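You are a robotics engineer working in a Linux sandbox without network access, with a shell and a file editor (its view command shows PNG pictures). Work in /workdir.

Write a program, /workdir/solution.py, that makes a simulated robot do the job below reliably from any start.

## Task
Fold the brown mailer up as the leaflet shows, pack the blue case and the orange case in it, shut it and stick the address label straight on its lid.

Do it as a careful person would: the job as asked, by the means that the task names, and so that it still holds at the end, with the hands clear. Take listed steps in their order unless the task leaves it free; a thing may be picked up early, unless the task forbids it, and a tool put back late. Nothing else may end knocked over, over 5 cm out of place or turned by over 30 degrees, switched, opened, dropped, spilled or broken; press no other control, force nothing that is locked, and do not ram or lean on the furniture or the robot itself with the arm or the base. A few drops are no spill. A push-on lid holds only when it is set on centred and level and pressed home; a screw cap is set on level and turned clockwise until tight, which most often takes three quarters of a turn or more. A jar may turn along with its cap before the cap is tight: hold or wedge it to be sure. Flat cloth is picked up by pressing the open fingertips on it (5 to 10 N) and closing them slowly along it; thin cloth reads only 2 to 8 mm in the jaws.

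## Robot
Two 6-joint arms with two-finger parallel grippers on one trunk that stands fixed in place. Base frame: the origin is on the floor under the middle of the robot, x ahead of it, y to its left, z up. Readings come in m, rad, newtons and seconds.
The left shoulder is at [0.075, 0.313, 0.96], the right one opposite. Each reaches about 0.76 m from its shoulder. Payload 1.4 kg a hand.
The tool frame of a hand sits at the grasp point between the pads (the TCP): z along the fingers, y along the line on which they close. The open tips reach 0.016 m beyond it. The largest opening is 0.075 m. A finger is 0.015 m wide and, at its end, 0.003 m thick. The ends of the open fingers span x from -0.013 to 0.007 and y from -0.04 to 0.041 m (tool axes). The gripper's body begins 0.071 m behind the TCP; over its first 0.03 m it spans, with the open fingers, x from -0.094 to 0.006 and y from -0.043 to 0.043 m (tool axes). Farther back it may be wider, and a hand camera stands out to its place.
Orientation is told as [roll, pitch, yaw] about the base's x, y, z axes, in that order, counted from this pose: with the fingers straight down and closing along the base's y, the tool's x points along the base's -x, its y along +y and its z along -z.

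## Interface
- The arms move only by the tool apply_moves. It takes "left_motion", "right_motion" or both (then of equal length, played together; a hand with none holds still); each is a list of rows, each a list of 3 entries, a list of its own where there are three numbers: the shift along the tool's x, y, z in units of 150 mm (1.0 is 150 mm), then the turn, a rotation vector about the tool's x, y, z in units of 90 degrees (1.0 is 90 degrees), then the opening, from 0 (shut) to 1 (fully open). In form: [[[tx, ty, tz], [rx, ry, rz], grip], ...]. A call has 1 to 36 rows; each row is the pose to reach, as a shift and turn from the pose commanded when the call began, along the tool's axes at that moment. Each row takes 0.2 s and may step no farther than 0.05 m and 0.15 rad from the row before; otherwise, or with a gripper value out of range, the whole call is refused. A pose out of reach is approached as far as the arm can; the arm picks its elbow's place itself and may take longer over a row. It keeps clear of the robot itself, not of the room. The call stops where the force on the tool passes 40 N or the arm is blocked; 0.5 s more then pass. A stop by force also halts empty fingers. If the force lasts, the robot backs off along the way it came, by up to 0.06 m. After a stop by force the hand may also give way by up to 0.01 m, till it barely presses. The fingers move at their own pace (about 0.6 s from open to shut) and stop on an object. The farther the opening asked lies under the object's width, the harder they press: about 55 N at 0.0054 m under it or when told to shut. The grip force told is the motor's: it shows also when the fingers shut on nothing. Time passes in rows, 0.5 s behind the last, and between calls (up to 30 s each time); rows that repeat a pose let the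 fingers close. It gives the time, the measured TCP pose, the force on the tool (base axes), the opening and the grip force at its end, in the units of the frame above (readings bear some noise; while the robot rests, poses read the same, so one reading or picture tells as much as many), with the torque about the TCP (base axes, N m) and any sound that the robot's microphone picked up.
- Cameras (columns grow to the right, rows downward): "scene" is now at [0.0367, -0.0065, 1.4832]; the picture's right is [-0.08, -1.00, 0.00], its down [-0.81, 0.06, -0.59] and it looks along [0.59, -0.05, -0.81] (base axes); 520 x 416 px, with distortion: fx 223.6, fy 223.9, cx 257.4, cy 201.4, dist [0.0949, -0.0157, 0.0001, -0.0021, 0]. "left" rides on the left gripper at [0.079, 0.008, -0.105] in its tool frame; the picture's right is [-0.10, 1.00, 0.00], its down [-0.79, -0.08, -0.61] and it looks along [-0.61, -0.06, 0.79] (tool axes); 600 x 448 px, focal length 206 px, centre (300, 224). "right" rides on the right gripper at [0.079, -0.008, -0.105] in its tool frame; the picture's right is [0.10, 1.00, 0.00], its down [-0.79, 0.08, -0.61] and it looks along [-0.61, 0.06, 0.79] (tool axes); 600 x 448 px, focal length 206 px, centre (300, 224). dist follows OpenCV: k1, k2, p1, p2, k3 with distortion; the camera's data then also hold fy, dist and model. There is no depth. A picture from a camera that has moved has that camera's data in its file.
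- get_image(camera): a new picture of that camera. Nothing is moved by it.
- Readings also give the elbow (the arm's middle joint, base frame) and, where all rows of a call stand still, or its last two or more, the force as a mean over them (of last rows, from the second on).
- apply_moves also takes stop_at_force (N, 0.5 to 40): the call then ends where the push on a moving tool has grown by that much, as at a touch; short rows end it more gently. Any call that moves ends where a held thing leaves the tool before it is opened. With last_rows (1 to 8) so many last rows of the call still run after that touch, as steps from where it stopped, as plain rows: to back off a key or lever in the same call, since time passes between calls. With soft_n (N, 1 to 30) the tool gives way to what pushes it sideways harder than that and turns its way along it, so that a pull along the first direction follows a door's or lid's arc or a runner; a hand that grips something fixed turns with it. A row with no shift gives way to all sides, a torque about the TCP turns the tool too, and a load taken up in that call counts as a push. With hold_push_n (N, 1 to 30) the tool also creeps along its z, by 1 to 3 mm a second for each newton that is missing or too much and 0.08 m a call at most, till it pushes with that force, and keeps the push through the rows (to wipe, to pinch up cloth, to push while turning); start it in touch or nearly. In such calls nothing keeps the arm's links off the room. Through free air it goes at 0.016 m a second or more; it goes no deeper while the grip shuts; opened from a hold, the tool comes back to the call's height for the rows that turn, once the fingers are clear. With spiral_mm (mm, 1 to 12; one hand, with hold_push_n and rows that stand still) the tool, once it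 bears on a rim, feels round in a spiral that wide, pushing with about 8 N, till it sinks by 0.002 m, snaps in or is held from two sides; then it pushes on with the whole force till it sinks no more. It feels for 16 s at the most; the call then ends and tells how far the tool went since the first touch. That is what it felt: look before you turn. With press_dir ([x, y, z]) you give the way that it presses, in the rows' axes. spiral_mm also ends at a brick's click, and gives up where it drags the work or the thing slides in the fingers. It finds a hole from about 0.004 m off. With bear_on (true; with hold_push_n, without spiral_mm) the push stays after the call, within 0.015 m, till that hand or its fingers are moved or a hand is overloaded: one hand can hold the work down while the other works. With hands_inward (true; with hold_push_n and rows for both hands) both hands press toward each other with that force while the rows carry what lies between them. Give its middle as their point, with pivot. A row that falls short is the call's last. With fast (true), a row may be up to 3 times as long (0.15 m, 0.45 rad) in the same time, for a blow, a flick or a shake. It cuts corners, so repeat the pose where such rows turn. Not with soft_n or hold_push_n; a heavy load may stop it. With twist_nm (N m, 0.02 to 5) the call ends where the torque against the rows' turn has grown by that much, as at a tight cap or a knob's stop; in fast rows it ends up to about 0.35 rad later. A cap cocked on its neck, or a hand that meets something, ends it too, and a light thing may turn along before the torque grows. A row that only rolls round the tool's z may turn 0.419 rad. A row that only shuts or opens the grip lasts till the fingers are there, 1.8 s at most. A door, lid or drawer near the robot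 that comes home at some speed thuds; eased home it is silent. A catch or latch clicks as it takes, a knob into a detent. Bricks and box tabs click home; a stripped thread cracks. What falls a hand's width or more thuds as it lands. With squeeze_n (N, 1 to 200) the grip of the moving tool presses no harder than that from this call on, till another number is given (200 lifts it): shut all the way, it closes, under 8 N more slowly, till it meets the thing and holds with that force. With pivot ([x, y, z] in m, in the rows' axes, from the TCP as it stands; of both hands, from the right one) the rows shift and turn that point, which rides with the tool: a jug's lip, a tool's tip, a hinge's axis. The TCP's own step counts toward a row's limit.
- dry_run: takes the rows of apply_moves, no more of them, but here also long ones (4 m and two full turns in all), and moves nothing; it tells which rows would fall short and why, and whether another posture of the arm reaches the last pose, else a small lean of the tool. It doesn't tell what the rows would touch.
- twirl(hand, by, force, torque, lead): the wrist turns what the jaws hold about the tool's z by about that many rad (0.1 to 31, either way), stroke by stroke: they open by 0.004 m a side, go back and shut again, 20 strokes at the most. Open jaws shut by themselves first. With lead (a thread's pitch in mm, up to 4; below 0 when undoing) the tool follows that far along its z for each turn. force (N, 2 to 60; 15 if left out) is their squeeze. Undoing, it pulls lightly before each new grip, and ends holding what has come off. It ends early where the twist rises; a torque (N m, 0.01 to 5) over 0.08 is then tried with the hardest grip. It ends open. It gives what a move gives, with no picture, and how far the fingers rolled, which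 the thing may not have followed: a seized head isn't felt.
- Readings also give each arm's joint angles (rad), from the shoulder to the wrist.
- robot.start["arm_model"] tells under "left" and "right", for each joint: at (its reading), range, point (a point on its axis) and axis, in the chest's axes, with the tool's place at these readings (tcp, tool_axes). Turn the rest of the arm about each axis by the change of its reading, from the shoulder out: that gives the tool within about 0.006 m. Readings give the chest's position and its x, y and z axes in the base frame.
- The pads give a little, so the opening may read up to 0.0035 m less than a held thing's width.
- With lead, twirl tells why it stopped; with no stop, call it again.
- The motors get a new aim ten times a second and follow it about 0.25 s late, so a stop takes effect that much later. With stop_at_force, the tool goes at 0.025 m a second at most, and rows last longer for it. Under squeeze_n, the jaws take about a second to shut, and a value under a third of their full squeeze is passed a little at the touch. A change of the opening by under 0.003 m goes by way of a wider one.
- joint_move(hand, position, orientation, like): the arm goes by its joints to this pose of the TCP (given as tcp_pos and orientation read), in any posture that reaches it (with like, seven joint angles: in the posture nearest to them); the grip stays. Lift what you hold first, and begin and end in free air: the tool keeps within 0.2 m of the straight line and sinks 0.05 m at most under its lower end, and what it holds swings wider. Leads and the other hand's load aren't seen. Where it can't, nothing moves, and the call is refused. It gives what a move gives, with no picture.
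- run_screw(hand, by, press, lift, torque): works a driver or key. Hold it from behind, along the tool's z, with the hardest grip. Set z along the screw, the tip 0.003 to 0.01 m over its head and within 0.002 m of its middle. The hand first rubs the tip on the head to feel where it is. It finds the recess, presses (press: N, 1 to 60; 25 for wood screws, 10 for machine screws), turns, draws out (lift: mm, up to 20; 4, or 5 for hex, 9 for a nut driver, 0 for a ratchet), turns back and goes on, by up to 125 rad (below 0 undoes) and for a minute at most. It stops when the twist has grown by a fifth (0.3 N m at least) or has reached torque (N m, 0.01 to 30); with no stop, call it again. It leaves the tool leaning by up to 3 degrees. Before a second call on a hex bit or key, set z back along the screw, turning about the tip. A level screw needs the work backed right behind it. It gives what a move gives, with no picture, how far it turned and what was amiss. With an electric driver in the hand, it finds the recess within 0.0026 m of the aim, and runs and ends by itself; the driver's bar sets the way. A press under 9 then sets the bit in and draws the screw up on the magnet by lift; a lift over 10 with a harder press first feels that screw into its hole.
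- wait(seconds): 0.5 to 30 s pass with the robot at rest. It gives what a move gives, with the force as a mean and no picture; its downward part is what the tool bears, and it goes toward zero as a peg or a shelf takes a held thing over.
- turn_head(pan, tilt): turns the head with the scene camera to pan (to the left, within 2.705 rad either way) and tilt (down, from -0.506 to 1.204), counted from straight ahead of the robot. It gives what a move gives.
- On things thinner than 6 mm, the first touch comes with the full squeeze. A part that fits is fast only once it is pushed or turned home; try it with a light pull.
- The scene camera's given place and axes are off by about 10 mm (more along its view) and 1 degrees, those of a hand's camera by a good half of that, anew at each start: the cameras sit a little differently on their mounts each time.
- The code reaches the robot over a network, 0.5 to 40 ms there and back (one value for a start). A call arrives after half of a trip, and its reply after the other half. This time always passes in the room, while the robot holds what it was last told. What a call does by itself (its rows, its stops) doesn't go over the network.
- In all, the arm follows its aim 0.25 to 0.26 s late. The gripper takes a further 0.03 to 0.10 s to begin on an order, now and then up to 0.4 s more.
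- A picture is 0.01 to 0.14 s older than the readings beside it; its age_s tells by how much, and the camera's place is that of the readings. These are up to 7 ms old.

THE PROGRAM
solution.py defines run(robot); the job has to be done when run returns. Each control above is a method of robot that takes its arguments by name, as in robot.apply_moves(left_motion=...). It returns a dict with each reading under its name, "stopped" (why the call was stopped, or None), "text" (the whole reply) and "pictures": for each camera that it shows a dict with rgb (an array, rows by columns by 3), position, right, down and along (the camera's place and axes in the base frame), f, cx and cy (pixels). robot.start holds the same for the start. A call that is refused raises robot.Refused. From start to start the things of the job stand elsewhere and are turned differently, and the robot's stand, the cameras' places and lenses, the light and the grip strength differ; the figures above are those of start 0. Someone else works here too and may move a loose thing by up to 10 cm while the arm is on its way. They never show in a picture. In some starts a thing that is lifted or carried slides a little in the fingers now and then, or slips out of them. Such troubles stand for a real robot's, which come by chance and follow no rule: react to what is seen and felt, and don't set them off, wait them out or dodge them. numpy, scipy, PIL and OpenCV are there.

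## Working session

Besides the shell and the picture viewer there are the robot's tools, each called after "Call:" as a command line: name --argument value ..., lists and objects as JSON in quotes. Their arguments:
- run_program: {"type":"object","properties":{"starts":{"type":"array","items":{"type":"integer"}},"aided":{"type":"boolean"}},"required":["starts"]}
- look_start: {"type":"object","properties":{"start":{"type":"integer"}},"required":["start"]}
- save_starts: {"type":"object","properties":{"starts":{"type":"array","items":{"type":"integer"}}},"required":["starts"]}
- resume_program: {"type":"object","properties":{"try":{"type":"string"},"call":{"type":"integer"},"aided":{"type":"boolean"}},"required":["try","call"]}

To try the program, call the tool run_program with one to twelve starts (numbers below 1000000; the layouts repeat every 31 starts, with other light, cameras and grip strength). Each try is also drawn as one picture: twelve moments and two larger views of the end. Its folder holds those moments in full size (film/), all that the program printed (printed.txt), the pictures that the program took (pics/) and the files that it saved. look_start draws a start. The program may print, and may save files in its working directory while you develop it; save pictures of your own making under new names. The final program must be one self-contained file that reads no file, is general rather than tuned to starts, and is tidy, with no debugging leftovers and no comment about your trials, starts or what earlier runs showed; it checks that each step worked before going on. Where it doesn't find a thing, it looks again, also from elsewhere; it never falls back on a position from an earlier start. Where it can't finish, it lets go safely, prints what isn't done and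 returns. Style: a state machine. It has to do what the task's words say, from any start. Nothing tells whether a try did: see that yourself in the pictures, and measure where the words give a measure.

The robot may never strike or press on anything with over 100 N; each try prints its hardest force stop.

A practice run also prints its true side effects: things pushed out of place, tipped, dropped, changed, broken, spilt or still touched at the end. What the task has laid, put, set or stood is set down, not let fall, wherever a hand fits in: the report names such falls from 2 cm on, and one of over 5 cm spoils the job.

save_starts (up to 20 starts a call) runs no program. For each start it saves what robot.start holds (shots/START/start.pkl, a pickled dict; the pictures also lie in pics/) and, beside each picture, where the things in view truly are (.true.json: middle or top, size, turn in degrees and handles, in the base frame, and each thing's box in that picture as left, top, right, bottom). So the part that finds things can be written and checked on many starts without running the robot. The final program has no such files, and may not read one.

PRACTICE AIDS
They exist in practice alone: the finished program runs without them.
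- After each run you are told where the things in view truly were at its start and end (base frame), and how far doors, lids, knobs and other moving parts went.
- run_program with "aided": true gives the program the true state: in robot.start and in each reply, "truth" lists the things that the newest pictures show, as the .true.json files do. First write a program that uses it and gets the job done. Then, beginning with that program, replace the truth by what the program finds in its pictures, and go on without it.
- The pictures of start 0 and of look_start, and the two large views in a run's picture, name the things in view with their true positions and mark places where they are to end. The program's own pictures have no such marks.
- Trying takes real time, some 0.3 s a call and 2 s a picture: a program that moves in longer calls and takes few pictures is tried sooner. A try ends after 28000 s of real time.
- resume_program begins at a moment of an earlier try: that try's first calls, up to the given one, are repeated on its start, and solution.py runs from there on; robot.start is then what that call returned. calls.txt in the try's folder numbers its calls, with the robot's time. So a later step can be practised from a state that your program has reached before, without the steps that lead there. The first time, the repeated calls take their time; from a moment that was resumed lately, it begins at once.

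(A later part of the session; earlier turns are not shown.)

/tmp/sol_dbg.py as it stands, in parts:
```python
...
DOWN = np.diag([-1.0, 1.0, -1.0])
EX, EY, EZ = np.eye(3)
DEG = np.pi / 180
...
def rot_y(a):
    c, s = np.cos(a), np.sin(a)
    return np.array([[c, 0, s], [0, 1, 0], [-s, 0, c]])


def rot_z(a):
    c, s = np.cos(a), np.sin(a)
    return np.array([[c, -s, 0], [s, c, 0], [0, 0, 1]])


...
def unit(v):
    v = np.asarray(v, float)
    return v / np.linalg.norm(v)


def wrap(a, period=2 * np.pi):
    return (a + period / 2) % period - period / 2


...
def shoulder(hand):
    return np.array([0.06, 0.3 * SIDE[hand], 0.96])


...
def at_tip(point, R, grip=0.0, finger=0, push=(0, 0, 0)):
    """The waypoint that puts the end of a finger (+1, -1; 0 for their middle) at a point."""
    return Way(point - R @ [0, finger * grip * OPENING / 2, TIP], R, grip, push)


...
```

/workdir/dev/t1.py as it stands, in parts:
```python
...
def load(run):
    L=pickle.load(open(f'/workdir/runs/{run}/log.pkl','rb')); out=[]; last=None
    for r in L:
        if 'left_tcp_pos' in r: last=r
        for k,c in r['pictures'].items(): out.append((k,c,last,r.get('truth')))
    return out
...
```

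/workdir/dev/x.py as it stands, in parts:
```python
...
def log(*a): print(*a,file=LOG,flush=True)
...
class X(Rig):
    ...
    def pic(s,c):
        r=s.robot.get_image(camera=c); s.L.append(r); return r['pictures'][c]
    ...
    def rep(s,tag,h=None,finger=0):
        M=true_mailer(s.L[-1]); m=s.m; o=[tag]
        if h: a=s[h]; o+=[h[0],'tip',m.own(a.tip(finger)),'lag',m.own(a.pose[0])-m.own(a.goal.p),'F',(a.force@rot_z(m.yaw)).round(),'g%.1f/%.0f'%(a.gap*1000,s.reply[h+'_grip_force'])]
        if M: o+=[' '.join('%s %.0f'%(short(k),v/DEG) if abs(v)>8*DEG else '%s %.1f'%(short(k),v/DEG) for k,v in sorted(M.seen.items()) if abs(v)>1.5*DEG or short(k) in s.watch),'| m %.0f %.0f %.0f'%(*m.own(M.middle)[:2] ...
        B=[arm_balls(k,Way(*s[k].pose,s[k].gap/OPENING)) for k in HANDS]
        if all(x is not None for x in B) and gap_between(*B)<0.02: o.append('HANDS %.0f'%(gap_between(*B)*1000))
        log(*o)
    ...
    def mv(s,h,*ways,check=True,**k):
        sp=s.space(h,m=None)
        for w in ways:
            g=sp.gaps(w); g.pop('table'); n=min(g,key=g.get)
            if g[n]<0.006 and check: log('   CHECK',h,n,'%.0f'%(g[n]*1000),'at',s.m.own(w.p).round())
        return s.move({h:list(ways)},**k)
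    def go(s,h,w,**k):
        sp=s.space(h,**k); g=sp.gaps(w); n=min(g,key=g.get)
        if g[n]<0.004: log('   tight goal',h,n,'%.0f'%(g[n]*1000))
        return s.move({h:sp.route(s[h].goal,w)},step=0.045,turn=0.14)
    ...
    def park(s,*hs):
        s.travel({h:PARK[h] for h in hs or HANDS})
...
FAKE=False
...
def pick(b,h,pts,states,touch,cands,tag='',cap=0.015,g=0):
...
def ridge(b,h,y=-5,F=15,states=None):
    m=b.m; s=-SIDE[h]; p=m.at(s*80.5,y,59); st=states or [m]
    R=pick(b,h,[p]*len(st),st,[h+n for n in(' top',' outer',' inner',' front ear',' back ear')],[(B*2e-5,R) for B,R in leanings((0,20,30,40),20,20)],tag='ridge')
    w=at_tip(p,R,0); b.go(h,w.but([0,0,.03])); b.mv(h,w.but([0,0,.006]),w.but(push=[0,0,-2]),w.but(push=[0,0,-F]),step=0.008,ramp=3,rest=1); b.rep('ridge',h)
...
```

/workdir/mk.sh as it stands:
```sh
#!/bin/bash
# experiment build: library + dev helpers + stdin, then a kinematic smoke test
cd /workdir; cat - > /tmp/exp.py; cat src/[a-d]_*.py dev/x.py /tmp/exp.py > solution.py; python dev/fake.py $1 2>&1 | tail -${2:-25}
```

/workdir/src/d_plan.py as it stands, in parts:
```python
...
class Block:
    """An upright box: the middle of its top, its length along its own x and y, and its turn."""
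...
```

```bash
cd /workdir && cat /tmp/exp.py; echo -------; cat /tmp/e3.py; echo ------; cat dev/fake.py; cat l; cat dev/show.py; cat dev/opt.py
```

```text
def run(robot):
    b=X(robot,CAL[13]); b.restore('/workdir/runs/062_start13/free.pkl'); b.watch=('front','back'); b.m=boxed(b.m)
    b.blocks['orange case']=Block([.334,.324,.757],[.044,.078],5*DEG); b.blocks['blue case']=Block([.61,.298,.757],[.044,.078],9*DEG)
    ridge(b,'right'); unhold(b,'right'); b.park('right'); b.pic('scene'); b.rep('ridged')
    pack(b,'orange case',30); pack(b,'blue case',-30); b.m=boxed(b.m); b.keep('packed')
    take_side(b,'left'); fold_wing(b,'right'); take_side(b,'right'); drop_side(b,'left'); fold_wing(b,'left'); b.keep('wings'); fold_flap(b); b.keep('flap')
    b.park('left'); drop_side(b,'right'); ridge(b,'right',states=[b.m.folded({'lid':a*DEG}) for a in(0,30,60,97)]); shut_lid(b)
-------
def run(robot):
    b=X(robot,CAL[13]); b.restore('/workdir/runs/046_start13/under.pkl'); b.watch=('front','back'); m0=b.m
    m=b.m=Mailer(0.445,0.11,-58*DEG)
    R=toolq(m,-95,27,35,1); b.go('right',at_tip(m.at(50,-150,100),R,.9),m=m0)
    w=b['left'].goal; w1=turned(w,m0.middle,EZ*(m.yaw-m0.yaw),m.middle-m0.middle)
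    w2=at_tip(m.at(-187,-20,100),rot(m.way(-22*DEG,0,0))@toolq(m,180,5,0,1),0,push=[0,0,.3])
    b.mv('left',w.but([0,0,.03]),w1.but([0,0,.04]),w2,step=0.02); b.pic('scene'); b.rep('lifted','left')
    c,Q=plane(b) if not FAKE else (m.at(-4,3,50),rot_z(m.yaw-.08)@rot_y(.31)@rot_x(-.21))
    G=at_tip(c+Q@[.042,-.076,0],R,.9)
    b.mv('right',G.but(-R[:,2]*.055),G,step=0.015); b.pic('scene'); b.rep('around','right')
    b.mv('right',G.but(grip=.16),rest=1); b.pic('scene'); b.rep('loose','right')
    w=b['left'].goal; b.mv('left',w.but(grip=.6),rest=1); b.mv('right',G.but(grip=0),rest=2); b.mv('left',w.but(-w.R[:,2]*.04,grip=.6)); b.pic('scene'); b.rep('handed','right'); b.keep('handed')
    if not FAKE: c,Q=plane(b); g=Q.T@(b['right'].tip()-c)*1000; z=Q.T@b['right'].pose[1][:,2]; log('grasp',g,z*100)
    else: g=[42,-74]; z=[-.55,.8]
    m=b.m=Mailer(0.425,0.08,-66*DEG); gam=np.arctan2(-z[0],z[1])/DEG; log('gam',gam)
    P=lambda *a,**k:plate_pinch(b.m,*a,x=g[0],gam=gam,r=-49.4-g[1],**k); mv=lambda *w,**k:b.mv('right',*w,**k)
    mv(P(20,8,up=10),step=0.015); b.pic('scene'); b.rep('low','right')
    hold_at(b,'left',-25,80,[(m,P(20,8)),(m,P(82,2))],('back','lid')); b.m=m; b.rep('held','right')
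    for th in (35,60,82):
        mv(P(th,3,push=2*np.array([np.sin(th*DEG),np.cos(th*DEG)])+th/20*np.array([np.cos(th*DEG),-np.sin(th*DEG)])),step=0.015); b.rep('plate %d'%th,'right')
    unhold(b,'left',0.02); b.m=m; b.go('left',PARK['left'],m=None); b.pic('scene'); b.rep('alone','right'); b.keep('plate')
    mv(P(76,2,up=5)); ws=[]
    for k in np.linspace(0,1,7): b.m=about_crease(m,-66-84*k,to=m.at(0,49.4,0)[:2]*(1-k)+k*np.array([.41,.11])); ws.append(P(76+10*k,2,up=8))
    mv(*ws); b.pic('scene'); b.rep('spun','right')
    for th,f in((88,(0,-2)),(95,(1.5,-6)),(108,(1,-6)),(120,(0,-6)),(132,(-1,-5)),(143,(-1.5,-5)),(152,(-1.5,-5))):
        mv(P(th,0,push=f),step=0.012); b.rep('plate %d'%th,'right')
    b.take(robot.wait(seconds=6)); b.pic('scene'); b.rep('held','right'); b.keep('over')
    mv(P(120,0,push=(0,-3)),P(90,0,up=8)); b.rep('back','right'); m2=b.m; ws=[]
    for k in np.linspace(0,1,6): b.m=about_crease(m2,-150+72*k,to=m2.at(0,49.4,0)[:2]*(1-k**4)+k**4*np.array([.48,.06])); ws.append(P(84-36*k**.5,2,up=10))
    mv(*ws); mv(P(36,4,up=4),P(20,24,push=(0,-2)),P(0,52,push=(0,-3)),P(0,75,push=(0,-4)),P(0,92,push=(0,-5)),step=0.015); b.pic('scene'); b.rep('up','right'); b.keep('walls')
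------
# kinematic smoke test of solution.py: no physics
import sys,os,pickle,json,glob,re,numpy as np
from scipy.spatial.transform import Rotation as Rot
os.makedirs('/tmp/fake',exist_ok=True); os.chdir('/tmp/fake'); open('log.txt','w')
src=open('/workdir/solution.py').read(); DOWN=np.diag([-1.,1,-1])
class Fake:
    class Refused(Exception): pass
    def __init__(s):
        s.start=pickle.load(open('/workdir/shots/13/start.pkl','rb'))
        T={t['name']:t for f in glob.glob('/workdir/shots/13/pics/*.true.json') for t in json.load(open(f))['things']}
        k=re.search(r"restore\('(/[^']+)'\)",src)
        if k:
            d=pickle.load(open(k[1],'rb')); x,y,a,f=d['m']; T={'brown mailer':dict(T['brown mailer'],centre=[x,y,0.741],yaw=np.degrees(a))}
            for h in('left','right'):
                s.start[h+'_tcp_pos']=d[h]['told'][0]; s.start[h+'_orientation']=Rot.from_matrix(d[h]['told'][1]@DOWN).as_euler('xyz')
        s.start['truth']=list(T.values()); s.r=dict(s.start,text='',stopped=None); s.t=0
    def apply_moves(s,**k):
        s.r=dict(s.r)
        for h in('left','right'):
            if h+'_motion' in k:
                rows=k[h+'_motion']; assert len(rows)<=36; t,r,g=rows[-1]; R=Rot.from_euler('xyz',s.r[h+'_orientation']).as_matrix()@DOWN
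                s.r[h+'_tcp_pos']=np.array(s.r[h+'_tcp_pos'])+R@t*0.15; s.r[h+'_orientation']=Rot.from_matrix(R@Rot.from_rotvec(np.array(r)*np.pi/2).as_matrix()@DOWN).as_euler('xyz'); s.r[h+'_finger_gap']=g*0.075
        s.t+=0.2*len(rows)+0.5; return s.r
    def get_image(s,camera): return s.r
    def turn_head(s,**k): return s.r
    def wait(s,seconds): s.t+=seconds; return s.r
g={}; exec(compile(src,'/workdir/solution.py','exec'),g); g['FAKE']=True; f=Fake()
try: g['run'](f)
finally:
    for l in open('log.txt'):
        if len(sys.argv)>1 or 'tight' in l or 'CHECK' in l: print(l[:200],end='' if len(l)<=200 else '\n')
    print('fake time %.0f'%f.t)
#!/bin/bash
cat $(ls -d /workdir/runs/*|tail -1)/log.txt | cut -c1-260; tail -1 $(ls -d /workdir/runs/*|tail -1)/calls.txt
import sys,glob,cv2,numpy as np,os
# usage: show.py runprefix [names...|last N] ; hand pictures turned upright
d=sorted(glob.glob(f'/workdir/runs/{int(sys.argv[1]):03d}_*'))[0]
fs=sorted(glob.glob(d+'/pics/*.png'))
a=sys.argv[2:]
if a[0]=='last': fs=fs[-int(a[1]):]
elif a[0]=='film': fs=sorted(glob.glob(d+'/film/*.png'))
else: fs=[f for n in a for f in fs if int(os.path.basename(f).split('_')[0])==int(n)]
ims=[]
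for f in fs:
    im=cv2.imread(f)
    if 'scene' in f or 'film' in f:
        h,w=im.shape[:2]; im=cv2.resize(im[int(h*.27):int(h*.27)+int(w*.44*448/600),int(w*.28):int(w*.72)],(600,448),interpolation=cv2.INTER_CUBIC)
    else: im=cv2.rotate(im,cv2.ROTATE_180)
    cv2.putText(im,os.path.basename(f)[:-4],(3,18),0,0.6,(0,255,0),2); ims.append(im)
n=2 if len(ims) in(2,4) else min(3,len(ims))
while len(ims)%n: ims.append(ims[0]*0)
o=np.vstack([np.hstack(ims[i:i+n]) for i in range(0,len(ims),n)])
if o.shape[1]>1500: o=cv2.resize(o,None,fx=0.8,fy=0.8,interpolation=cv2.INTER_AREA)
cv2.imwrite('/workdir/my/a.png',o)
exec(open('/workdir/dev/view.py').read())
class A0(Arm):
    def __init__(s,h): s.hand=h; s.offsets=np.zeros(6); s.shift=np.zeros(3)
ARM={h:A0(h) for h in HANDS}
def room(e,yl,yr,xf):
    return {'switches':Block([e+0.31,yl+0.26,0.83],[0.08,0.52],0),'chart':Block([e+0.47,yl+0.3,1.0],[0.09,0.52],0),'leaflet':Block([e+0.53,yl-0.42,1.0],[0.06,0.36],0),'feeder':Block([xf,yr-0.06,0.815],[0.12,0.12],0)}
def low(h,w,m,blocks,other=None,but=(),lim=0.012,tipfree=True):
    g=Space(ARM[h],blocks,m,other).gaps(w)
    return ' '.join('%s %.0f'%(k,v*1000) for k,v in sorted(g.items(),key=lambda a:a[1]) if v<lim and k not in but)
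CASES=[(room(0.19,0.38,-0.24,0.5),0.44,-0.03),(room(0.21,0.49,-0.11,0.40),0.44,0.09),(room(0.33,0.45,-0.16,0.6),0.46,0.04)]
```

```bash
cd /workdir && python - <<'E'
s=open('dev/x.py').read()
s=s.replace("R=pick(b,h,[p]*len(st),st,[h+n for n in(' top',' outer',' inner',' front ear',' back ear')]","R=pick(b,h,[p]*len(st)+[p+EZ*.04],st+st[:1],[h+n for n in(' top',' outer',' inner',' front ear',' back ear')]")
open('dev/x.py','w').write(s)
E
cp /tmp/exp.py /tmp/e4.py; ./mk.sh < /tmp/e4.py
```

```text
   tight goal left joints -92
fake time 31
Traceback (most recent call last):
  File "/workdir/dev/fake.py", line 28, in <module>
    try: g['run'](f)
         ~~~~~~~~^^^
  File "/workdir/solution.py", line 841, in run
    pack(b,'orange case',30); pack(b,'blue case',-30); b.m=boxed(b.m); b.keep('packed')
                              ~~~~^^^^^^^^^^^^^^^^^^^
  File "/workdir/solution.py", line 805, in pack
    b.go(h,A.but([0,0,.05])); b.mv(h,A,step=0.015,check=False); b.mv(h,A.but(grip=0),rest=2,squeeze_n=25,check=False); b.rep('case',h); del b.blocks[name]
    ~~~~^^^^^^^^^^^^^^^^^^^^
  File "/workdir/solution.py", line 515, in go
    return s.move({h:sp.route(s[h].goal,w)},step=0.045,turn=0.14)
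                     ~~~~~~~~^^^^^^^^^^^^^
  File "/workdir/solution.py", line 417, in route
    raise Trouble("a pose is out of the %s arm's reach" % self.hand)
Trouble: a pose is out of the left arm's reach
```

```bash
cd /workdir && cat > /tmp/c.py <<'E'
import json,glob,numpy as np
for s in range(31):
    T={t['name']:t for f in glob.glob(f'shots/{s}/pics/*.true.json') for t in json.load(open(f))['things']}
    o=[]
    m=T['brown mailer']; o.append('m %.2f %5.2f %4.0f'%(*m['centre'][:2],m['yaw']))
    for n in('blue case','orange case'):
        if n not in T: o.append('   ?'); continue
        t=T[n]; d=np.array(t['centre'][:2])-[.06,.3]; a=np.degrees(np.arctan2(d[1],d[0])); la=t['yaw']+(90 if t['size'][1]>t['size'][0] else 0)
        o.append('%s %.2f %.2f r%.2f rel%3.0f'%(n[0],*t['centre'][:2],np.hypot(*d),abs((la-a+90)%180-90)))
    for n in T:
        if 'label' in n and 'feeder' not in n: t=T[n]; d=np.array(t['centre'][:2])-[.06,-.3]; o.append('L %.2f %.2f %4.0f r%.2f'%(*t['centre'][:2],t['yaw'],np.hypot(*d)))
    print(s,' | '.join(o))
print([ (n) for n in T])
print(T['blue case'],T['orange case'])
print([T[n] for n in T if 'label' in n])
E
python /tmp/c.py
```

```text
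0 m 0.47  0.05 -126 | b 0.49 0.32 r0.43 rel 61 | o 0.67 0.28 r0.61 rel 10 | L 0.54 -0.26 -116 r0.48
1 m 0.38  0.05 -121 | b 0.61 0.29 r0.55 rel 55 | o 0.44 0.38 r0.38 rel 35 | L 0.48 -0.22 -105 r0.43
2 m 0.38  0.06 -106 | b 0.43 0.28 r0.37 rel 12 | o 0.24 0.16 r0.23 rel  9 | L 0.51 -0.32  -77 r0.45
3 m 0.42 -0.07  -56 | b 0.37 0.20 r0.33 rel 66 | o 0.57 0.16 r0.53 rel 31 | L 0.55 -0.39  -61 r0.50
4 m 0.35  0.10 -111 | b 0.31 0.35 r0.26 rel 10 | o 0.54 0.28 r0.48 rel 19 | L 0.41 -0.26  -56 r0.35
5 m 0.49 -0.02  100 | b 0.44 0.27 r0.38 rel 71 | o 0.35 0.27 r0.30 rel 80 | L 0.50 -0.32  -70 r0.44
6 m 0.39  0.13 -153 | b 0.53 0.32 r0.47 rel 86 | o 0.42 0.33 r0.36 rel  3 | L 0.48 -0.25  -62 r0.42
7 m 0.36  0.06 -103 | b 0.52 0.39 r0.47 rel 35 | o 0.36 0.34 r0.31 rel 47 | L 0.46 -0.25  -99 r0.41
8 m 0.37  0.11 -141 | b 0.39 0.34 r0.33 rel 52 | o 0.56 0.27 r0.50 rel  7 | L 0.35 -0.26  -53 r0.29
9 m 0.46  0.10  145 | b 0.37 0.36 r0.32 rel  9 | o 0.61 0.36 r0.56 rel 26 | L 0.43 -0.24  -66 r0.38
10 m 0.41  0.02  121 | b 0.26 0.35 r0.21 rel 83 | o 0.49 0.35 r0.44 rel  3 | L 0.36 -0.25  -71 r0.30
11 m 0.41  0.06   37 | b 0.46 0.37 r0.40 rel 88 | o 0.65 0.27 r0.59 rel 71 | L 0.45 -0.24  -93 r0.39
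12 m 0.38  0.00 -118 | b 0.31 0.28 r0.25 rel 31 | o 0.43 0.33 r0.37 rel 16 | L 0.48 -0.28  -79 r0.42
13 m 0.43 -0.01  -88 | b 0.58 0.27 r0.52 rel 75 | o 0.59 0.17 r0.55 rel 13 | L 0.51 -0.34  -79 r0.45
14 m 0.49  0.06  151 | b 0.64 0.26 r0.58 rel 77 | o 0.49 0.30 r0.43 rel 59 | L 0.49 -0.35  -90 r0.43
15 m 0.45  0.03  -75 | b 0.42 0.30 r0.36 rel 39 | o 0.53 0.36 r0.47 rel 35 | L 0.56 -0.22 -101 r0.51
16 m 0.50 -0.01   27 | b 0.43 0.29 r0.37 rel  4 | o 0.69 0.32 r0.63 rel 36 | L 0.68 -0.23  -57 r0.62
17 m 0.53 -0.13   13 | b 0.36 0.14 r0.34 rel 54 | o 0.41 0.30 r0.36 rel 86 | L 0.41 -0.36  -78 r0.36
18 m 0.47  0.08 -121 | b 0.45 0.36 r0.40 rel 44 | o 0.56 0.39 r0.51 rel  1 | L 0.62 -0.19  -80 r0.57
19 m 0.34  0.00 -102 | b 0.60 0.04 r0.60 rel  0 | o 0.45 0.26 r0.39 rel 21 | L 0.56 -0.37  -75 r0.50
20 m 0.43  0.04 -112 | b 0.37 0.34 r0.32 rel 85 | o 0.30 0.25 r0.25 rel 17 | L 0.48 -0.23 -100 r0.42
21 m 0.30  0.06  -84 | b 0.37 0.29 r0.31 rel 67 | o 0.52 0.37 r0.46 rel 10 | L 0.52 -0.28  -85 r0.46
22 m 0.44 -0.04  -15 | b 0.38 0.30 r0.32 rel 78 | o 0.63 0.23 r0.57 rel 83 | L 0.49 -0.36  -90 r0.44
23 m 0.43 -0.00 -152 | b 0.27 0.22 r0.22 rel 49 | o 0.38 0.30 r0.32 rel 43 | L 0.34 -0.31  -87 r0.28
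24 m 0.35  0.09  -76 | b 0.53 0.29 r0.47 rel 49 | o 0.50 0.43 r0.46 rel 18 | L 0.50 -0.16 -118 r0.46
25 m 0.37  0.09 -112 | b 0.39 0.40 r0.34 rel 74 | o 0.49 0.33 r0.43 rel 53 | L 0.35 -0.17 -100 r0.32
26 m 0.34  0.02  -70 | b 0.59 0.28 r0.53 rel 85 | o 0.46 0.29 r0.40 rel 72 | L 0.51 -0.29  -75 r0.45
27 m 0.51  0.06   54 | b 0.61 0.39 r0.56 rel  3 | o 0.42 0.34 r0.36 rel 48 | L 0.55 -0.18  -93 r0.50
28 m 0.41  0.01   -9 | b 0.45 0.34 r0.39 rel 40 | o 0.28 0.29 r0.22 rel 16 | L 0.36 -0.26  -66 r0.30
29 m 0.49  0.12   65 | b 0.61 0.38 r0.56 rel 71 | o 0.41 0.38 r0.35 rel 41 | L 0.50 -0.23  -59 r0.45
30 m 0.50 -0.01  149 | b 0.40 0.28 r0.34 rel 35 | o 0.61 0.14 r0.57 rel 35 | L 0.56 -0.34  -59 r0.50
['brown mailer', 'blue case', 'brown mailer inside', 'orange case', 'address label', 'brown mailer right inner wall', 'brown mailer right wall top', 'brown mailer right front ear', 'brown mailer right lid wing', 'brown mailer right outer wall', 'brown mailer tuck flap', 'brown mailer lid', 'brown mailer right back ear', 'brown mailer back wall', 'brown mailer front wall', 'brown mailer left lid wing']
{'name': 'blue case', 'centre': [0.395, 0.281, 0.748], 'size': [0.044, 0.078, 0.017], 'yaw': -58.0, 'tilt': 0, 'foot_top_z': [0.74, 0.757], 'box': [339, 125, 394, 186]} {'name': 'orange case', 'centre': [0.607, 0.144, 0.748], 'size': [0.044, 0.078, 0.017], 'yaw': 39.0, 'tilt': 0, 'foot_top_z': [0.74, 0.757], 'box': [279, 250, 318, 283]}
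[{'name': 'address label', 'centre': [0.556, -0.344, 0.815], 'size': [0.05, 0.07, 0.0], 'yaw': -59.0, 'tilt': 0, 'foot_top_z': [0.815, 0.816], 'box': [12, 295, 65, 321]}]
```

```bash
cd /workdir && cat >> dev/x.py <<'E'
def pull_case(b,name,x,y,yaw,F=6):
    h='left'; c=b.blocks[name]; d=c.top[:2]-shoulder(h)[:2]; a=c.yaw if np.cos(c.yaw-np.arctan2(d[1],d[0]))>0 else c.yaw+np.pi
    z=np.array([x,y,c.top[2]]); turn=wrap(yaw*DEG-a,np.pi)
    W=lambda k,up=0,F=0,mu=0:at_tip(c.top+(z-c.top)*k+EZ*up,rot_z(a+turn*k)@DOWN@rot_y(25*DEG),.55,push=mu*F*unit(z-c.top)-F*EZ)
    b.go(h,W(0,.04)); b.mv(h,W(0,.006),W(0,0,F),step=0.01,check=False); b.rep('on case',h); b.mv(h,*[W(k,0,F,.45) for k in np.linspace(0,1,6)],step=0.015,rest=1,check=False); b.mv(h,W(1,0,F),W(1),W(1,.05),check=False)
    b.park(h); b.pic('scene'); t=[t for t in b.L[-1]['truth'] if t['name']==name]; log('pulled',t)
    b.blocks[name]=Block(z,c.size,yaw*DEG) if FAKE else Block([*t[0]['centre'][:2],.757],c.size,t[0]['yaw']*DEG)
E
sed -i "s/pack(b,'orange case',30); pack(b,'blue case',-30)/pack(b,'orange case',30); pull_case(b,'blue case',.46,.33,20); pack(b,'blue case',-30)/" /tmp/e4.py; ./mk.sh v 80 < /tmp/e4.py | grep -v "lag"
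```

```text
picked ridge right gap 14 (0, 'right top') own lean 0 az 0 cam 45
ridged  | m 0 0 0 
case gap {'joints': np.float64(0.13181482734264405), 'table': np.float64(0.005957679502721969), 'trunk': np.float64(0.12351085755968547), 'switches': np.float64(0.1516486306458446), 'chart': np.float6
   tight goal left joints -154
fake time 31
Traceback (most recent call last):
  File "/workdir/dev/fake.py", line 28, in <module>
    try: g['run'](f)
         ~~~~~~~~^^^
  File "/workdir/solution.py", line 848, in run
    pack(b,'orange case',30); pull_case(b,'blue case',.46,.33,20); pack(b,'blue case',-30); b.m=boxed(b.m); b.keep('packed')
                              ~~~~~~~~~^^^^^^^^^^^^^^^^^^^^^^^^^^
  File "/workdir/solution.py", line 841, in pull_case
    b.go(h,W(0,.04)); b.mv(h,W(0,.006),W(0,0,F),step=0.01,check=False); b.rep('on case',h); b.mv(h,*[W(k,0,F,.45) for k in np.linspace(0,1,6)],step=0.015,rest=1,check=False); b.mv(h,W(1,0,F),W(1),W(1,.05),check=False)
    ~~~~^^^^^^^^^^^^
  File "/workdir/solution.py", line 515, in go
    return s.move({h:sp.route(s[h].goal,w)},step=0.045,turn=0.14)
                     ~~~~~~~~^^^^^^^^^^^^^
  File "/workdir/solution.py", line 417, in route
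    raise Trouble("a pose is out of the %s arm's reach" % self.hand)
Trouble: a pose is out of the left arm's reach
```

```bash
cd /workdir && sed -i 's/DOWN@rot_y(25\*DEG),.55,push/DOWN@rot_y(-25*DEG),.55,push/; s/; log(.case gap.,sp.gaps(A))//' dev/x.py; ./mk.sh v 80 < /tmp/e4.py | grep -v "lag"
```

```text
picked ridge right gap 14 (0, 'right top') own lean 0 az 0 cam 45
ridged  | m 0 0 0 
pulled []
kept packed t 0.0
picked right wing right gap 10 (1, 'right wing') own lean 60 az -15 cam -15
   tight goal right right wing 3
picked left wing left gap 10 (1, 'left wing') own lean 30 az -155 cam -1
   tight goal left left wing 4
kept wings t 0.0
kept flap t 0.0
picked ridge right gap 2 (2, 'right wing') own lean 40 az -15 cam -86
picked lid left gap 11 (1, 'lid') own lean 15 az -115 cam -94
kept pressed t 0.0
fake time 161
```

Call:
resume_program --try "runs/062_start13" --call 197 --aided true

```text
start 13: the program ran to its end; ended at 546 s after 103 calls; force stops 1, the hardest at 40 N; side effects: none; picture: runs/063_start13/film.png
truly, at the start (base frame, m): brown mailer middle [0.431, -0.007, 0.741], turned -88.0 degrees; blue case middle [0.578, 0.268, 0.748], turned 11.0 degrees; brown mailer inside top [0.435, -0.006, 0.743], turned -88.0 degrees; orange case middle [0.593, 0.175, 0.748], turned 90.0 degrees; address label middle [0.512, -0.339, 0.815], turned -79.0 degrees; brown mailer right front ear middle [0.359, -0.11, 0.741], turned to -0.0 degrees (shut 90.0, open 0.0); brown mailer right outer wall middle [0.434, -0.118, 0.741], turned to -0.0 degrees (shut 90.0, open 0.0); brown mailer front wall middle [0.354, -0.009, 0.741], turned to 0.0 degrees (shut 90.0, open 0.0); brown mailer right wall top middle [0.435,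 -0.148, 0.741], turned to -0.0 degrees (shut 90.0, open 0.0); brown mailer left front ear middle [0.352, 0.092, 0.741], turned to -0.0 degrees (shut 90.0, open 0.0); brown mailer right inner wall middle [0.436, -0.178, 0.741], turned to -0.0 degrees (shut 90.0, open 0.0); brown mailer left inner wall middle [0.426, 0.165, 0.741], turned to -0.0 degrees (shut 90.0, open 0.0); brown mailer left wall top middle [0.427, 0.135, 0.741], turned to -0.0 degrees (shut 90.0, open 0.0); brown mailer left outer wall middle [0.428, 0.104, 0.741], turned to -0.0 degrees (shut 90.0, open 0.0); brown mailer right back ear middle [0.51, -0.106, 0.741], turned to 0.0 degrees (shut 90.0, open 0.0); brown mailer back wall middle [0.508, -0.004, 0.741], turned to -0.0 degrees (shut 90.0, open 0.0)
truly, at the end (base frame, m): brown mailer middle [0.369, 0.122, 0.741], turned -89.0 degrees; blue case middle [0.368, 0.155, 0.751], turned 92.0 degrees; brown mailer inside top [0.373, 0.122, 0.743], turned -89.0 degrees; orange case middle [0.372, 0.095, 0.751], turned 92.0 degrees; brown mailer tuck flap middle [0.38, 0.122, 0.903], turned to 48.2 degrees (shut 90.0, open 0.0); brown mailer lid middle [0.409, 0.123, 0.844], turned to 8.6 degrees (shut 90.0, open 0.0); brown mailer right back ear middle [0.398, 0.043, 0.767], turned to 89.4 degrees (shut 90.0, open 0.0); brown mailer right outer wall middle [0.37, 0.039, 0.769], turned to 89.5 degrees (shut 90.0, open 0.0); brown mailer right inner wall middle [0.37, 0.046, 0.771], turned to 97.6 degrees (shut 90.0, open 0.0); brown mailer right wall top middle [0.37, 0.042, 0.797], turned to 81.6 degrees (shut 90.0, open 0.0); brown mailer right front ear middle [0.338, 0.042, 0.77], turned to 89.8 degrees (shut 90.0, open 0.0); brown mailer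 right lid wing middle [0.414, 0.031, 0.845], turned to -9.2 degrees (shut 90.0, open 0.0); brown mailer left lid wing middle [0.388, 0.195, 0.841], turned to 88.7 degrees (shut 90.0, open 0.0); brown mailer back wall middle [0.418, 0.123, 0.769], turned to 91.4 degrees (shut 90.0, open 0.0); brown mailer left wall top middle [0.367, 0.202, 0.797], turned to 79.9 degrees (shut 90.0, open 0.0); brown mailer left back ear middle [0.395, 0.203, 0.767], turned to 89.4 degrees (shut 90.0, open 0.0)
truly, parts that move: brown mailer right front ear turns from 90 (shut) to 0 (open) degrees: -0 at the start, -0 to 97.8 on the way, 89.8 at the end; brown mailer right outer wall turns from 90 (shut) to 0 (open) degrees: -0 at the start, -0 to 91.3 on the way, 89.5 at the end; brown mailer front wall turns from 90 (shut) to 0 (open) degrees: 0 at the start, 0 to 82.1 on the way, 81.9 at the end; brown mailer right wall top turns from 90 (shut) to 0 (open) degrees: -0 at the start, -0 to 86.4 on the way, 81.6 at the end; brown mailer left front ear turns from 90 (shut) to 0 (open) degrees: -0 at the start, -0 to 89.9 on the way, 89.3 at the end; brown mailer right inner wall turns from 90 (shut) to 0 (open) degrees: -0 at the start, -0 to 108.4 on the way, 97.6 at the end; brown mailer left inner wall turns from 90 (shut) to 0 (open) degrees: -0 at the start, -0 to 100.2 on the way, 99.2 at the end; brown mailer left wall top turns from 90 (shut) to 0 (open) degrees: -0 at the start, -0 to 81.7 on the way, 79.9 at the end
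```

```bash
cd /workdir && ./l; python dev/show.py 63 last 12
```

```text
picked ridge right gap 14 (0, 'right top') own lean 0 az 0 cam 45
   >> heard: click
ridge r tip [79.3 -9.4 57.2] lag [-1.2 -4.2 -1.8] F [ 0.  0. 17.] g0.0/40 back 83 front 82 lt 80 rbe 89 rfe 89 ri 96 ro 90 rt 83 | m 0 0 0 
ridged lfe 89 li 99 lo 90 lt 80 | m 0 0 0 
case l tip [-209.8  -91.6    5.6] lag [ 2.7 -2.7 -2.4] F [-0.  0.  1.] g43.6/25 back 83 front 82 lbe 89 lfe 89 li 99 lo 90 lt 80 | m 0 0 0 
in l tip [25.6 -3.2 10.2] lag [-4.2 -6.  -0.6] F [ 1. -0.  4.] g43.6/25 back 83 front 82 lfe 89 li 99 lo 90 rbe 89 rfe 89 ri 96 ro 89 rt 83 | m 0 0 0 
out l tip [30.5 -6.6 91.9] lag [0.5 0.4 0.9] F [-0. -0. -1.] g51.8/0 back 83 front 82 li 99 lt 80 rbe 89 rfe 89 ri 96 ro 89 rt 83 | m 0 0 0 
on case l tip [-164.3  176.9   16.5] lag [-1.7 -6.6 -0.4] F [-0. -4.  8.] g41.6/0 back 83 front 82 lbe 89 lfe 89 li 99 lo 90 lt 80 rbe 89 | m 0 0 0 
pulled [{'name': 'blue case', 'centre': [0.468, 0.332, 0.748], 'size': [0.044, 0.078, 0.017], 'yaw': 20.0, 'tilt': 0, 'foot_top_z': [0.74, 0.757]}]
case l tip [-206.1   43.6    5.6] lag [ 2.7 -1.7 -2.4] F [-0.  0.  0.] g43.5/25 back 83 front 82 lbe 89 lfe 89 li 99 lo 90 lt 80 | m 0 0 0 
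in l tip [-34.   -4.5  10.2] lag [-3.9 -7.2 -0.7] F [ 0. -3.  5.] g43.5/25 back 83 front 82 lbe 89 lfe 89 li 99 lo 90 lt 80 rfe 89 ri 96 ro 89 | m 0 0 0 
out l tip [-29.7  -6.8  92.4] lag [0.2 0.2 1.4] F [-0. -0. -0.] g51.6/0 back 83 front 82 lbe 89 lfe 89 li 99 lo 90 lt 80 rt 83 | m -2 -1 -1 
kept packed t 431.0
holds l tip [-80.7  -1.   13. ] lag [-0.7 -0.9 -0.9] F [ 1. -2. 15.] g8.2/52 back 83 front 82 lbe 89 lfe 89 li 100 lo 90 lt 80 rfe 89 ri 96 | m 1 -0 -1 
picked right wing right gap 10 (1, 'right wing') own lean 60 az -14 cam -14
   tight goal right right wing 3
wing 30 r tip [ 99.8  50.8 111.5] lag [-2.9 -0.5 -1. ] F [ 1.  2. -0.] g0.0/40 back 83 front 82 lbe 89 lfe 89 li 100 lo 90 lt 80 rbe 89 rt 83 rw 20 | m 1 -0 -1 
wing 0 f[0.9 0.5 2.1] r tip [ 96.   43.1 112.3] lag [ 2.7  5.2 -1.6] F [ 3.  2. -0.] g0.0/40 back 83 front 82 lbe 89 lfe 89 li 100 lo 90 lt 80 rbe 89 rt 83 rw 34 | m 1 -1 -1 
wing 1 f[1.5 0.3 3.1] r tip [ 86.1  40.3 115.1] lag [7.9 9.4 0.4] F [ 3.  3. -0.] g0.0/40 back 83 front 82 lbe 90 lfe 90 li 100 lo 90 lt 81 rbe 89 rt 83 rw 48 | m 1 -1 -1 z2 t1
wing 2 f[ 1.8 -0.1  2.7] r tip [ 73.2  52.4 118.6] lag [11.7 19.6  3.8] F [ 7. -2.  1.] g0.0/40 front 82 lbe 90 lfe 90 li 99 lo 90 lt 81 lid 4.9 rbe 89 rt 83 rw 44 | m 1 -1 -1 z3 t2
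wing 3 f[ 1.7 -0.6  2.6] r tip [ 66.6  58.  120.5] lag [14.9 19.5  6.4] F [ 7. -0.  1.] g0.0/40 back 83 front 82 lbe 90 lfe 90 li 99 lo 90 lt 82 lid 3.9 rbe 89 rt 83 rw 51 | m 0 0 0 z4 t2
wing 4 f[ 1.8 -0.7  2.2] r tip [ 61.9  70.1 120.7] lag [17.5 23.1  7.6] F [ 6. -2.  2.] g0.0/40 back 83 front 82 lbe 90 lfe 90 li 99 lo 90 lt 82 lid -1.6 rbe 89 rt 83 rw 58 | m -2 3 1 z4 t3
wing 5 f[ 1.8 -0.8  2. ] r tip [ 61.4  69.7 120.6] lag [17.  22.6  7.4] F [6. 0. 4.] g0.0/40 back 83 front 82 lbe 90 lfe 90 li 99 lo 90 lt 82 rbe 89 rt 83 rw 58 | m -2 3 1 z4 t3
held r tip [ 61.   69.1 120.4] lag [16.6 22.1  7.3] F [5. 1. 2.] g0.0/40 back 83 front 82 lbe 90 lfe 90 li 99 lo 90 lt 82 rbe 89 rt 83 rw 57 | m -3 3 1 z4 t3
released r tip [114.   29.2 127.1] lag [ 0.2  0.9 -2.3] F [-0.  1. -1.] g0.0/40 back 83 front 82 lbe 89 lfe 89 li 100 lo 90 lt 81 rbe 89 rt 83 rw 36 | m -1 -2 -3 
holds r tip [80.8  3.4 13.2] lag [ 0.8  3.3 -0.9] F [-0.  0. 12.] g8.8/52 back 83 lbe 89 lfe 89 li 100 lo 90 lt 81 rbe 89 rfe 89 ri 97 ro 90 rt 83 | m -1 -2 -2 
picked left wing left gap 10 (1, 'left wing') own lean 30 az -154 cam 0
   tight goal left left wing 3
wing 30 l tip [-99.   55.8 114.5] lag [3.6 4.2 1.9] F [-1.  4.  0.] g0.0/40 back 83 front 82 lbe 89 lt 80 lw 28 rbe 89 rfe 89 ri 97 ro 90 rt 84 | m -0 -5 0 
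wing 0 f[-1.7  0.6  1.8] l tip [-91.9  45.5 116.2] lag [1.2 7.4 2. ] F [-1.  2.  0.] g0.0/40 back 83 front 82 lt 80 lw 49 lid -1.9 rbe 89 rfe 89 ri 97 ro 90 rt 84 | m -0 -5 0 
wing 1 f[-1.7  0.1  2.1] l tip [-79.1  32.7 116.8] lag [-1.1  2.1  1.9] F [-2.  2. -0.] g0.0/40 back 83 front 82 lt 80 lw 88 lid -2.0 rbe 89 rfe 89 ri 97 ro 90 rt 84 | m -0 -5 0 
wing 2 f[-0.7 -0.4  2.2] l tip [-55.8  26.1 116.9] lag [ 5.2 -5.3  2.2] F [-1. -1. -0.] g0.0/40 back 82 lt 80 lw 123 lid -3.7 rbe 89 rfe 89 ri 97 ro 90 rt 84 rw 3.7 | m -0 -5 0 
wing 3 f[-0.2 -0.4  1.9] l tip [-48.1  35.8 115.2] lag [ 3.1 -1.3  1. ] F [-2. -2. -0.] g0.0/40 back 82 lt 80 lw 139 lid -4.9 rbe 89 rfe 89 ri 97 ro 90 rt 84 rw 5.9 | m -0 -5 0 
wing 4 f[-0.4 -0.3  1.9] l tip [-44.9  46.2 112.8] lag [-1.   0.4 -0.4] F [-1. -1.  0.] g0.0/40 back 82 lt 80 lw 153 lid -6.5 rbe 89 rfe 89 ri 97 ro 90 rt 84 rw 9 | m -0 -5 0 
wing 5 f[-0.3 -0.1  1.5] l tip [-43.9  47.2 113.1] lag [ 0.   1.4 -0.1] F [-1. -3.  0.] g0.0/40 back 82 lt 80 lw 155 lid -6.5 rbe 89 rfe 89 ri 97 ro 90 rt 84 rw 9 | m -0 -5 0 
held l tip [-43.9  47.3 113.4] lag [0.  1.5 0.1] F [-0. -1.  1.] g0.0/41 back 82 lt 80 lw 155 lid -6.4 rbe 89 rfe 89 ri 97 ro 90 rt 84 rw 9 | m -0 -5 0 
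released l tip [-103.6   28.7  141.6] lag [-1.4  0.9  1.2] F [-0. -1. -0.] g0.0/40 back 82 front 82 lt 80 lw 89 rbe 89 rfe 89 ri 97 ro 90 rt 84 rw 6.0 | m -0 -5 0 
kept wings t 486.4
   CHECK left other arm 1 at [-33.  56. 179.]
astride l tip [-25.1  63.3 166.3] lag [-0.1  0.5 -0.5] F [-1. -2. -0.] g67.7/0 back 82 front 82 lw 89 lid -4.3 rbe 89 rfe 89 ri 97 ro 90 rt 84 rw 5.5 | m -0 -5 0  HANDS 11
   CHECK left other arm -4 at [-33.  53. 176.]
   >> the right forearm leant on something, up to 4 N
pinched l tip [-23.1  66.1 171.7] lag [1.8 5.9 7.9] F [ 0. -1.  2.] g1.8/49 back 82 flap 47 front 82 lw 89 lid -9 rbe 89 rfe 89 ri 97 ro 90 rt 84 rw 12 | m -1 -3 -1  HANDS 9
   CHECK left other arm -3 at [-33.  44. 168.]
flap 60 l tip [-24.1  56.3 164.5] lag [0.8 1.  4.8] F [ 0. -3. -0.] g1.8/50 back 82 flap 70 front 82 lw 89 lid -9 rbe 89 rfe 89 ri 97 ro 90 rt 84 rw 12 | m -1 -3 -1  HANDS 8
flap 85 l tip [-24.5  52.6 151.4] lag [ 0.4 -0.2 -2.5] F [-1. -1.  1.] g1.8/50 back 82 flap 96 front 82 lw 89 lid -10 rbe 89 rfe 89 ri 97 ro 90 rt 84 rw 12 | m -1 -3 -1 
pusher l tip [-26.1  35.8 160.8] lag [-1.   2.8  3.1] F [1. 1. 2.] g41.1/2 back 82 flap 77 front 82 lw 89 rbe 89 rfe 89 ri 97 ro 90 rt 84 | m -1 -3 -1 
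flap 110 l tip [-27.7  36.7 157.2] lag [-2.3  6.8 11.2] F [-0. -1.  3.] g41.4/1 back 82 flap 85 front 82 lw 89 rbe 89 rfe 89 ri 97 ro 90 rt 84 | m -1 -3 -1 
flap 130 l tip [-27.   45.5 152.9] lag [-1.3 11.6 18.4] F [-2. -2.  4.] g41.4/1 back 82 flap 95 front 82 lw 89 lid -7.2 rbe 89 rfe 89 ri 97 ro 90 rt 84 rw 11 | m -1 -3 -1  HANDS 19
flap 150 l tip [-25.5  58.1 153.3] lag [ 0.2 16.4 27.7] F [-1. -3.  6.] g41.4/2 back 82 flap 91 front 82 lw 89 lid -12 rbe 89 rfe 89 ri 97 ro 90 rt 84 rw 11 | m -1 -3 -1  HANDS 13
flap 162 l tip [-25.7  66.1 152.8] lag [ 0.1 18.1 31.4] F [-0. -0.  3.] g41.4/1 back 82 flap 77 front 82 lw 89 lid -6.0 rbe 89 rfe 89 ri 97 ro 90 rt 84 rw 10 | m -1 -3 -1  HANDS 8
held l tip [-25.6  66.1 152.8] lag [ 0.2 18.1 31.4] F [-0. -1.  3.] g41.4/1 back 82 flap 77 front 82 lw 89 lid -6.0 rbe 89 rfe 89 ri 97 ro 90 rt 84 rw 10 | m -1 -3 -1  HANDS 8
released l tip [-25.   -3.6 177.5] lag [0.  0.6 0.7] F [1. 1. 0.] g41.2/0 back 82 flap 49 front 82 lw 89 rbe 89 rfe 89 ri 97 ro 90 rt 84 | m -1 -4 0 
kept flap t 510.2
picked ridge right gap 2 (2, 'right wing') own lean 40 az -14 cam -85
ridge r tip [85.4 -7.7 55.7] lag [ 4.6 -2.6 -3. ] F [ 0. -1. 17.] g0.1/38 back 82 flap 49 front 82 lt 80 lid -1.7 rbe 89 rfe 89 ri 98 ro 89 rt 82 rw 9 | m -0 -4 0 
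picked lid left gap 11 (1, 'lid') own lean 15 az -114 cam -93
lid 30 l tip [  6.6  31.8 126.4] lag [-3.2  1.1 -3.9] F [0. 5. 0.] g0.0/40 back 91 flap 49 front 82 lw 89 lid 10 rbe 89 rfe 90 ri 98 ro 90 rt 82 rw -30 | m -2 -11 5 
lid 45 l tip [  6.9  26.  125. ] lag [-3.  12.9  3.6] F [-1.  5.  2.] g0.0/40 back 91 flap 49 front 82 lw 89 lid 14 rbe 89 rfe 90 ri 98 ro 90 rt 82 rw -35 | m -2 -12 5 
lid 60 l tip [  7.4  20.9 123.2] lag [-2.6 22.4 15.1] F [-0.  5.  6.] g0.0/40 back 91 flap 49 front 82 lt 80 lw 89 lid 17 rbe 89 rfe 90 ri 98 ro 90 rt 82 rw -41 | m -2 -12 5 
lid 70 l tip [  9.8  19.6 115.5] lag [-0.3 28.6 18.2] F [-1.  4.  6.] g0.0/40 back 91 flap 49 front 82 lt 80 lw 89 lid 20 rbe 89 rfe 90 ri 98 ro 90 rt 82 rw -44 | m -2 -12 5 
   >> stopped in row 2 (right hand): the force on the tool passed its limit at 40 N (the readings are from after the stop); the commanded pose is now the measured one
lid 80 l tip [12.   1.6 95.4] lag [0. 0. 0.] F [ 0. -1. -0.] g0.0/39 back 91 flap 48 lbe 89 lt 80 lw 89 lid 10 rbe 89 rfe 90 ri 98 ro 90 rt 82 rw -9 | m -3 -53 -1 
lid 90 l tip [13.1 -6.6 79.6] lag [ 3.  13.2  8.1] F [-0.  3.  3.] g0.0/40 back 91 flap 48 lbe 89 lt 80 lw 89 lid 16 rbe 89 rfe 90 ri 98 ro 90 rt 82 rw -9 | m -3 -53 -1 
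lid 97 l tip [14.7 -4.1 69.7] lag [ 4.6 16.8  7.5] F [-0.  2.  4.] g0.0/40 back 91 flap 48 lbe 89 lt 80 lw 89 lid 17 rbe 89 rfe 90 ri 98 ro 90 rt 82 rw -9 | m -3 -53 -1 
pressed l tip [13.5 -4.9 66.2] lag [ 3.4 15.9  4. ] F [0. 3. 7.] g0.0/40 back 91 flap 48 lbe 89 lt 80 lw 89 lid 17 rbe 89 rfe 90 ri 98 ro 90 rt 82 rw -9 | m -3 -53 -1 
kept pressed t 543.2
free l tip [ 10.2 -22.9 132.5] lag [ 0.3 -1.   0.6] F [-0. -0. -0.] g0.0/40 back 91 flap 48 lbe 89 lt 80 lw 89 lid 9 rbe 89 rfe 90 ri 98 ro 90 rt 82 rw -9 | m -5 -71 -3 
300 545.8 s get_image
```

View /workdir/my/a.png

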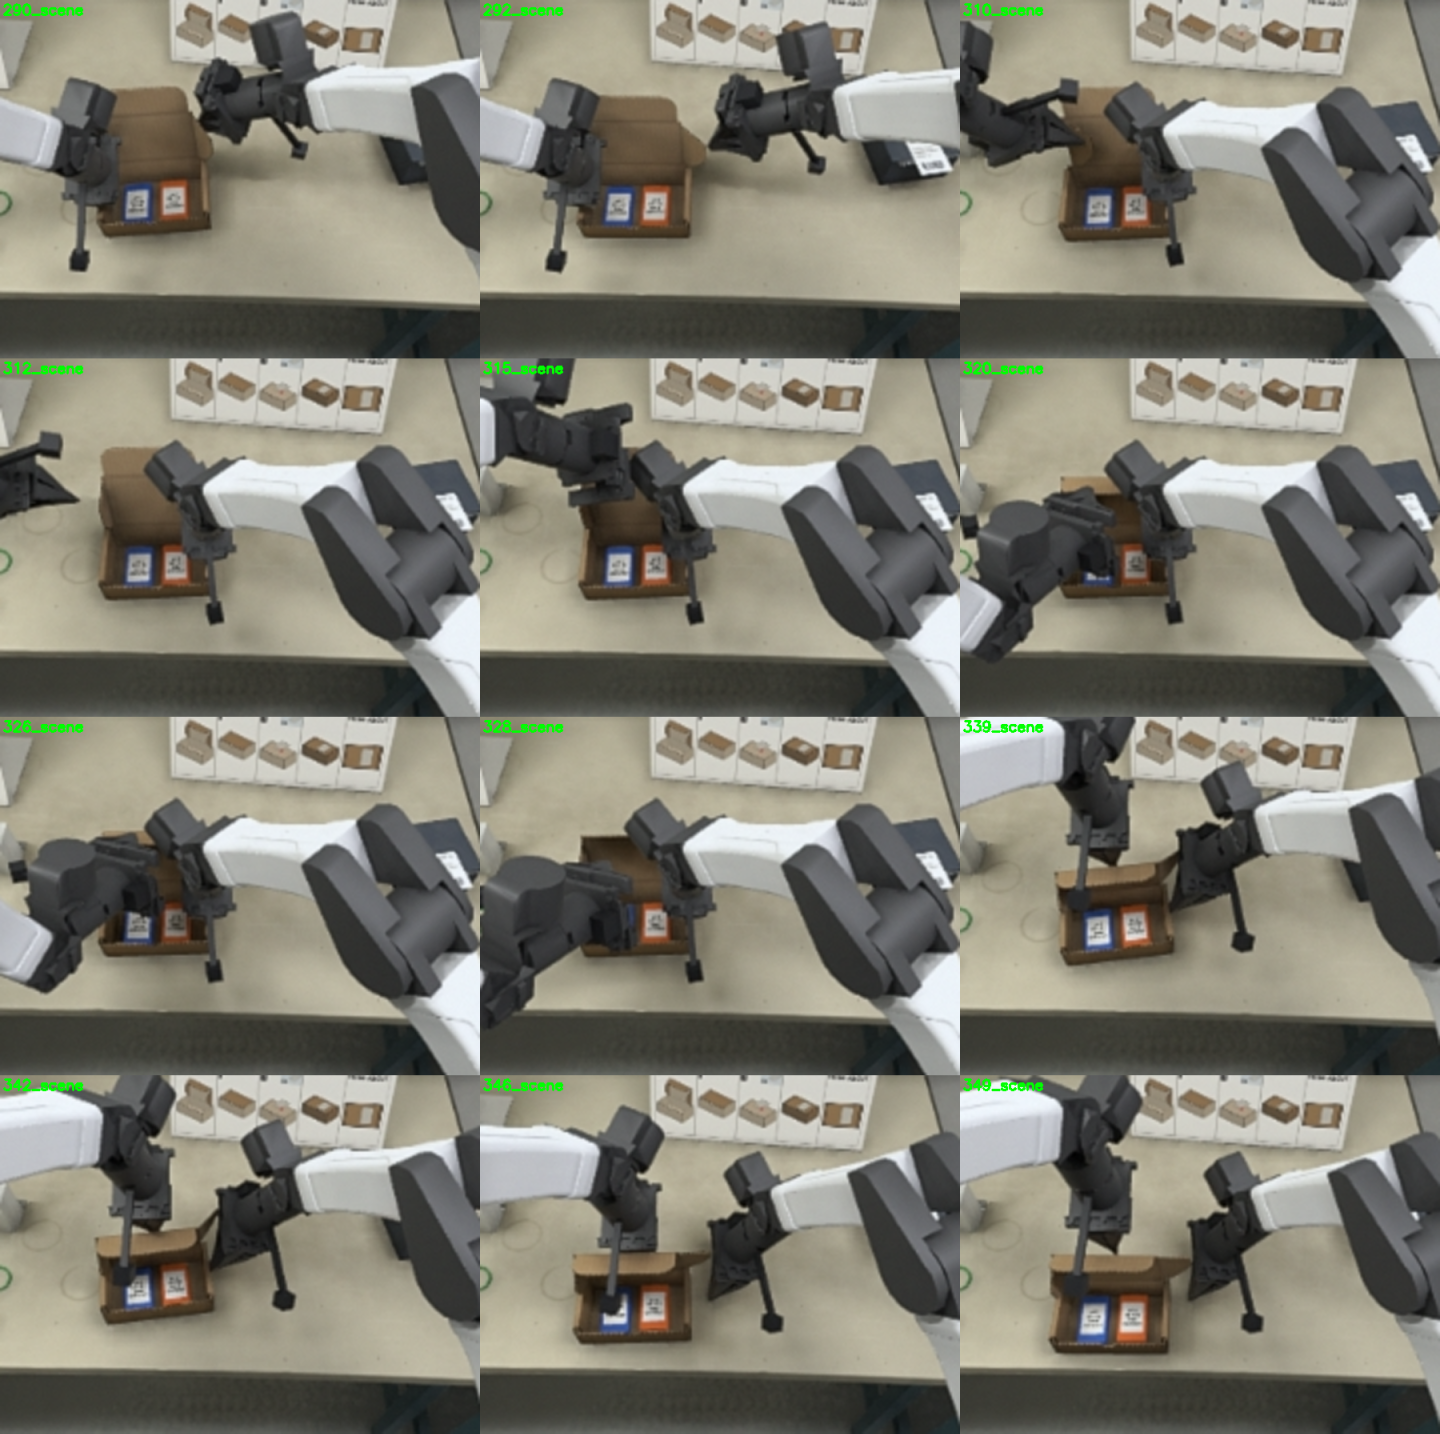

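```bash
cd /workdir && grep -n " 431.0\| 486.4\| 510.2" runs/063_start13/calls.txt; python - <<'E'
import cv2,numpy as np,glob
fs=sorted(glob.glob('runs/063_start13/pics/*'))
print([f.split('/')[-1] for f in fs if f.endswith('png')][-22:])
im=cv2.imread('runs/063_start13/pics/290_scene.png'); a=cv2.resize(im[140:240,185:300],None,fx=6,fy=6,interpolation=cv2.INTER_CUBIC)
f=[f for f in fs if f.endswith('left.png')][-1]; b=cv2.rotate(cv2.imread(f),cv2.ROTATE_180); b=cv2.resize(b,(804,600))
cv2.imwrite('my/a.png',np.hstack([a,b]))
E
```

```text
227:227 431.0 s apply_moves
228:228 431.0 s get_image
262:262 486.4 s apply_moves
263:263 486.4 s get_image
278:278 510.2 s apply_moves
279:279 510.2 s get_image
['245_scene.png', '250_scene.png', '257_left.png', '260_scene.png', '266_scene.png', '273_left.png', '276_scene.png', '290_scene.png', '292_scene.png', '310_scene.png', '312_scene.png', '315_scene.png', '320_scene.png', '326_scene.png', '328_scene.png', '339_scene.png', '342_scene.png', '346_scene.png', '349_scene.png']
```

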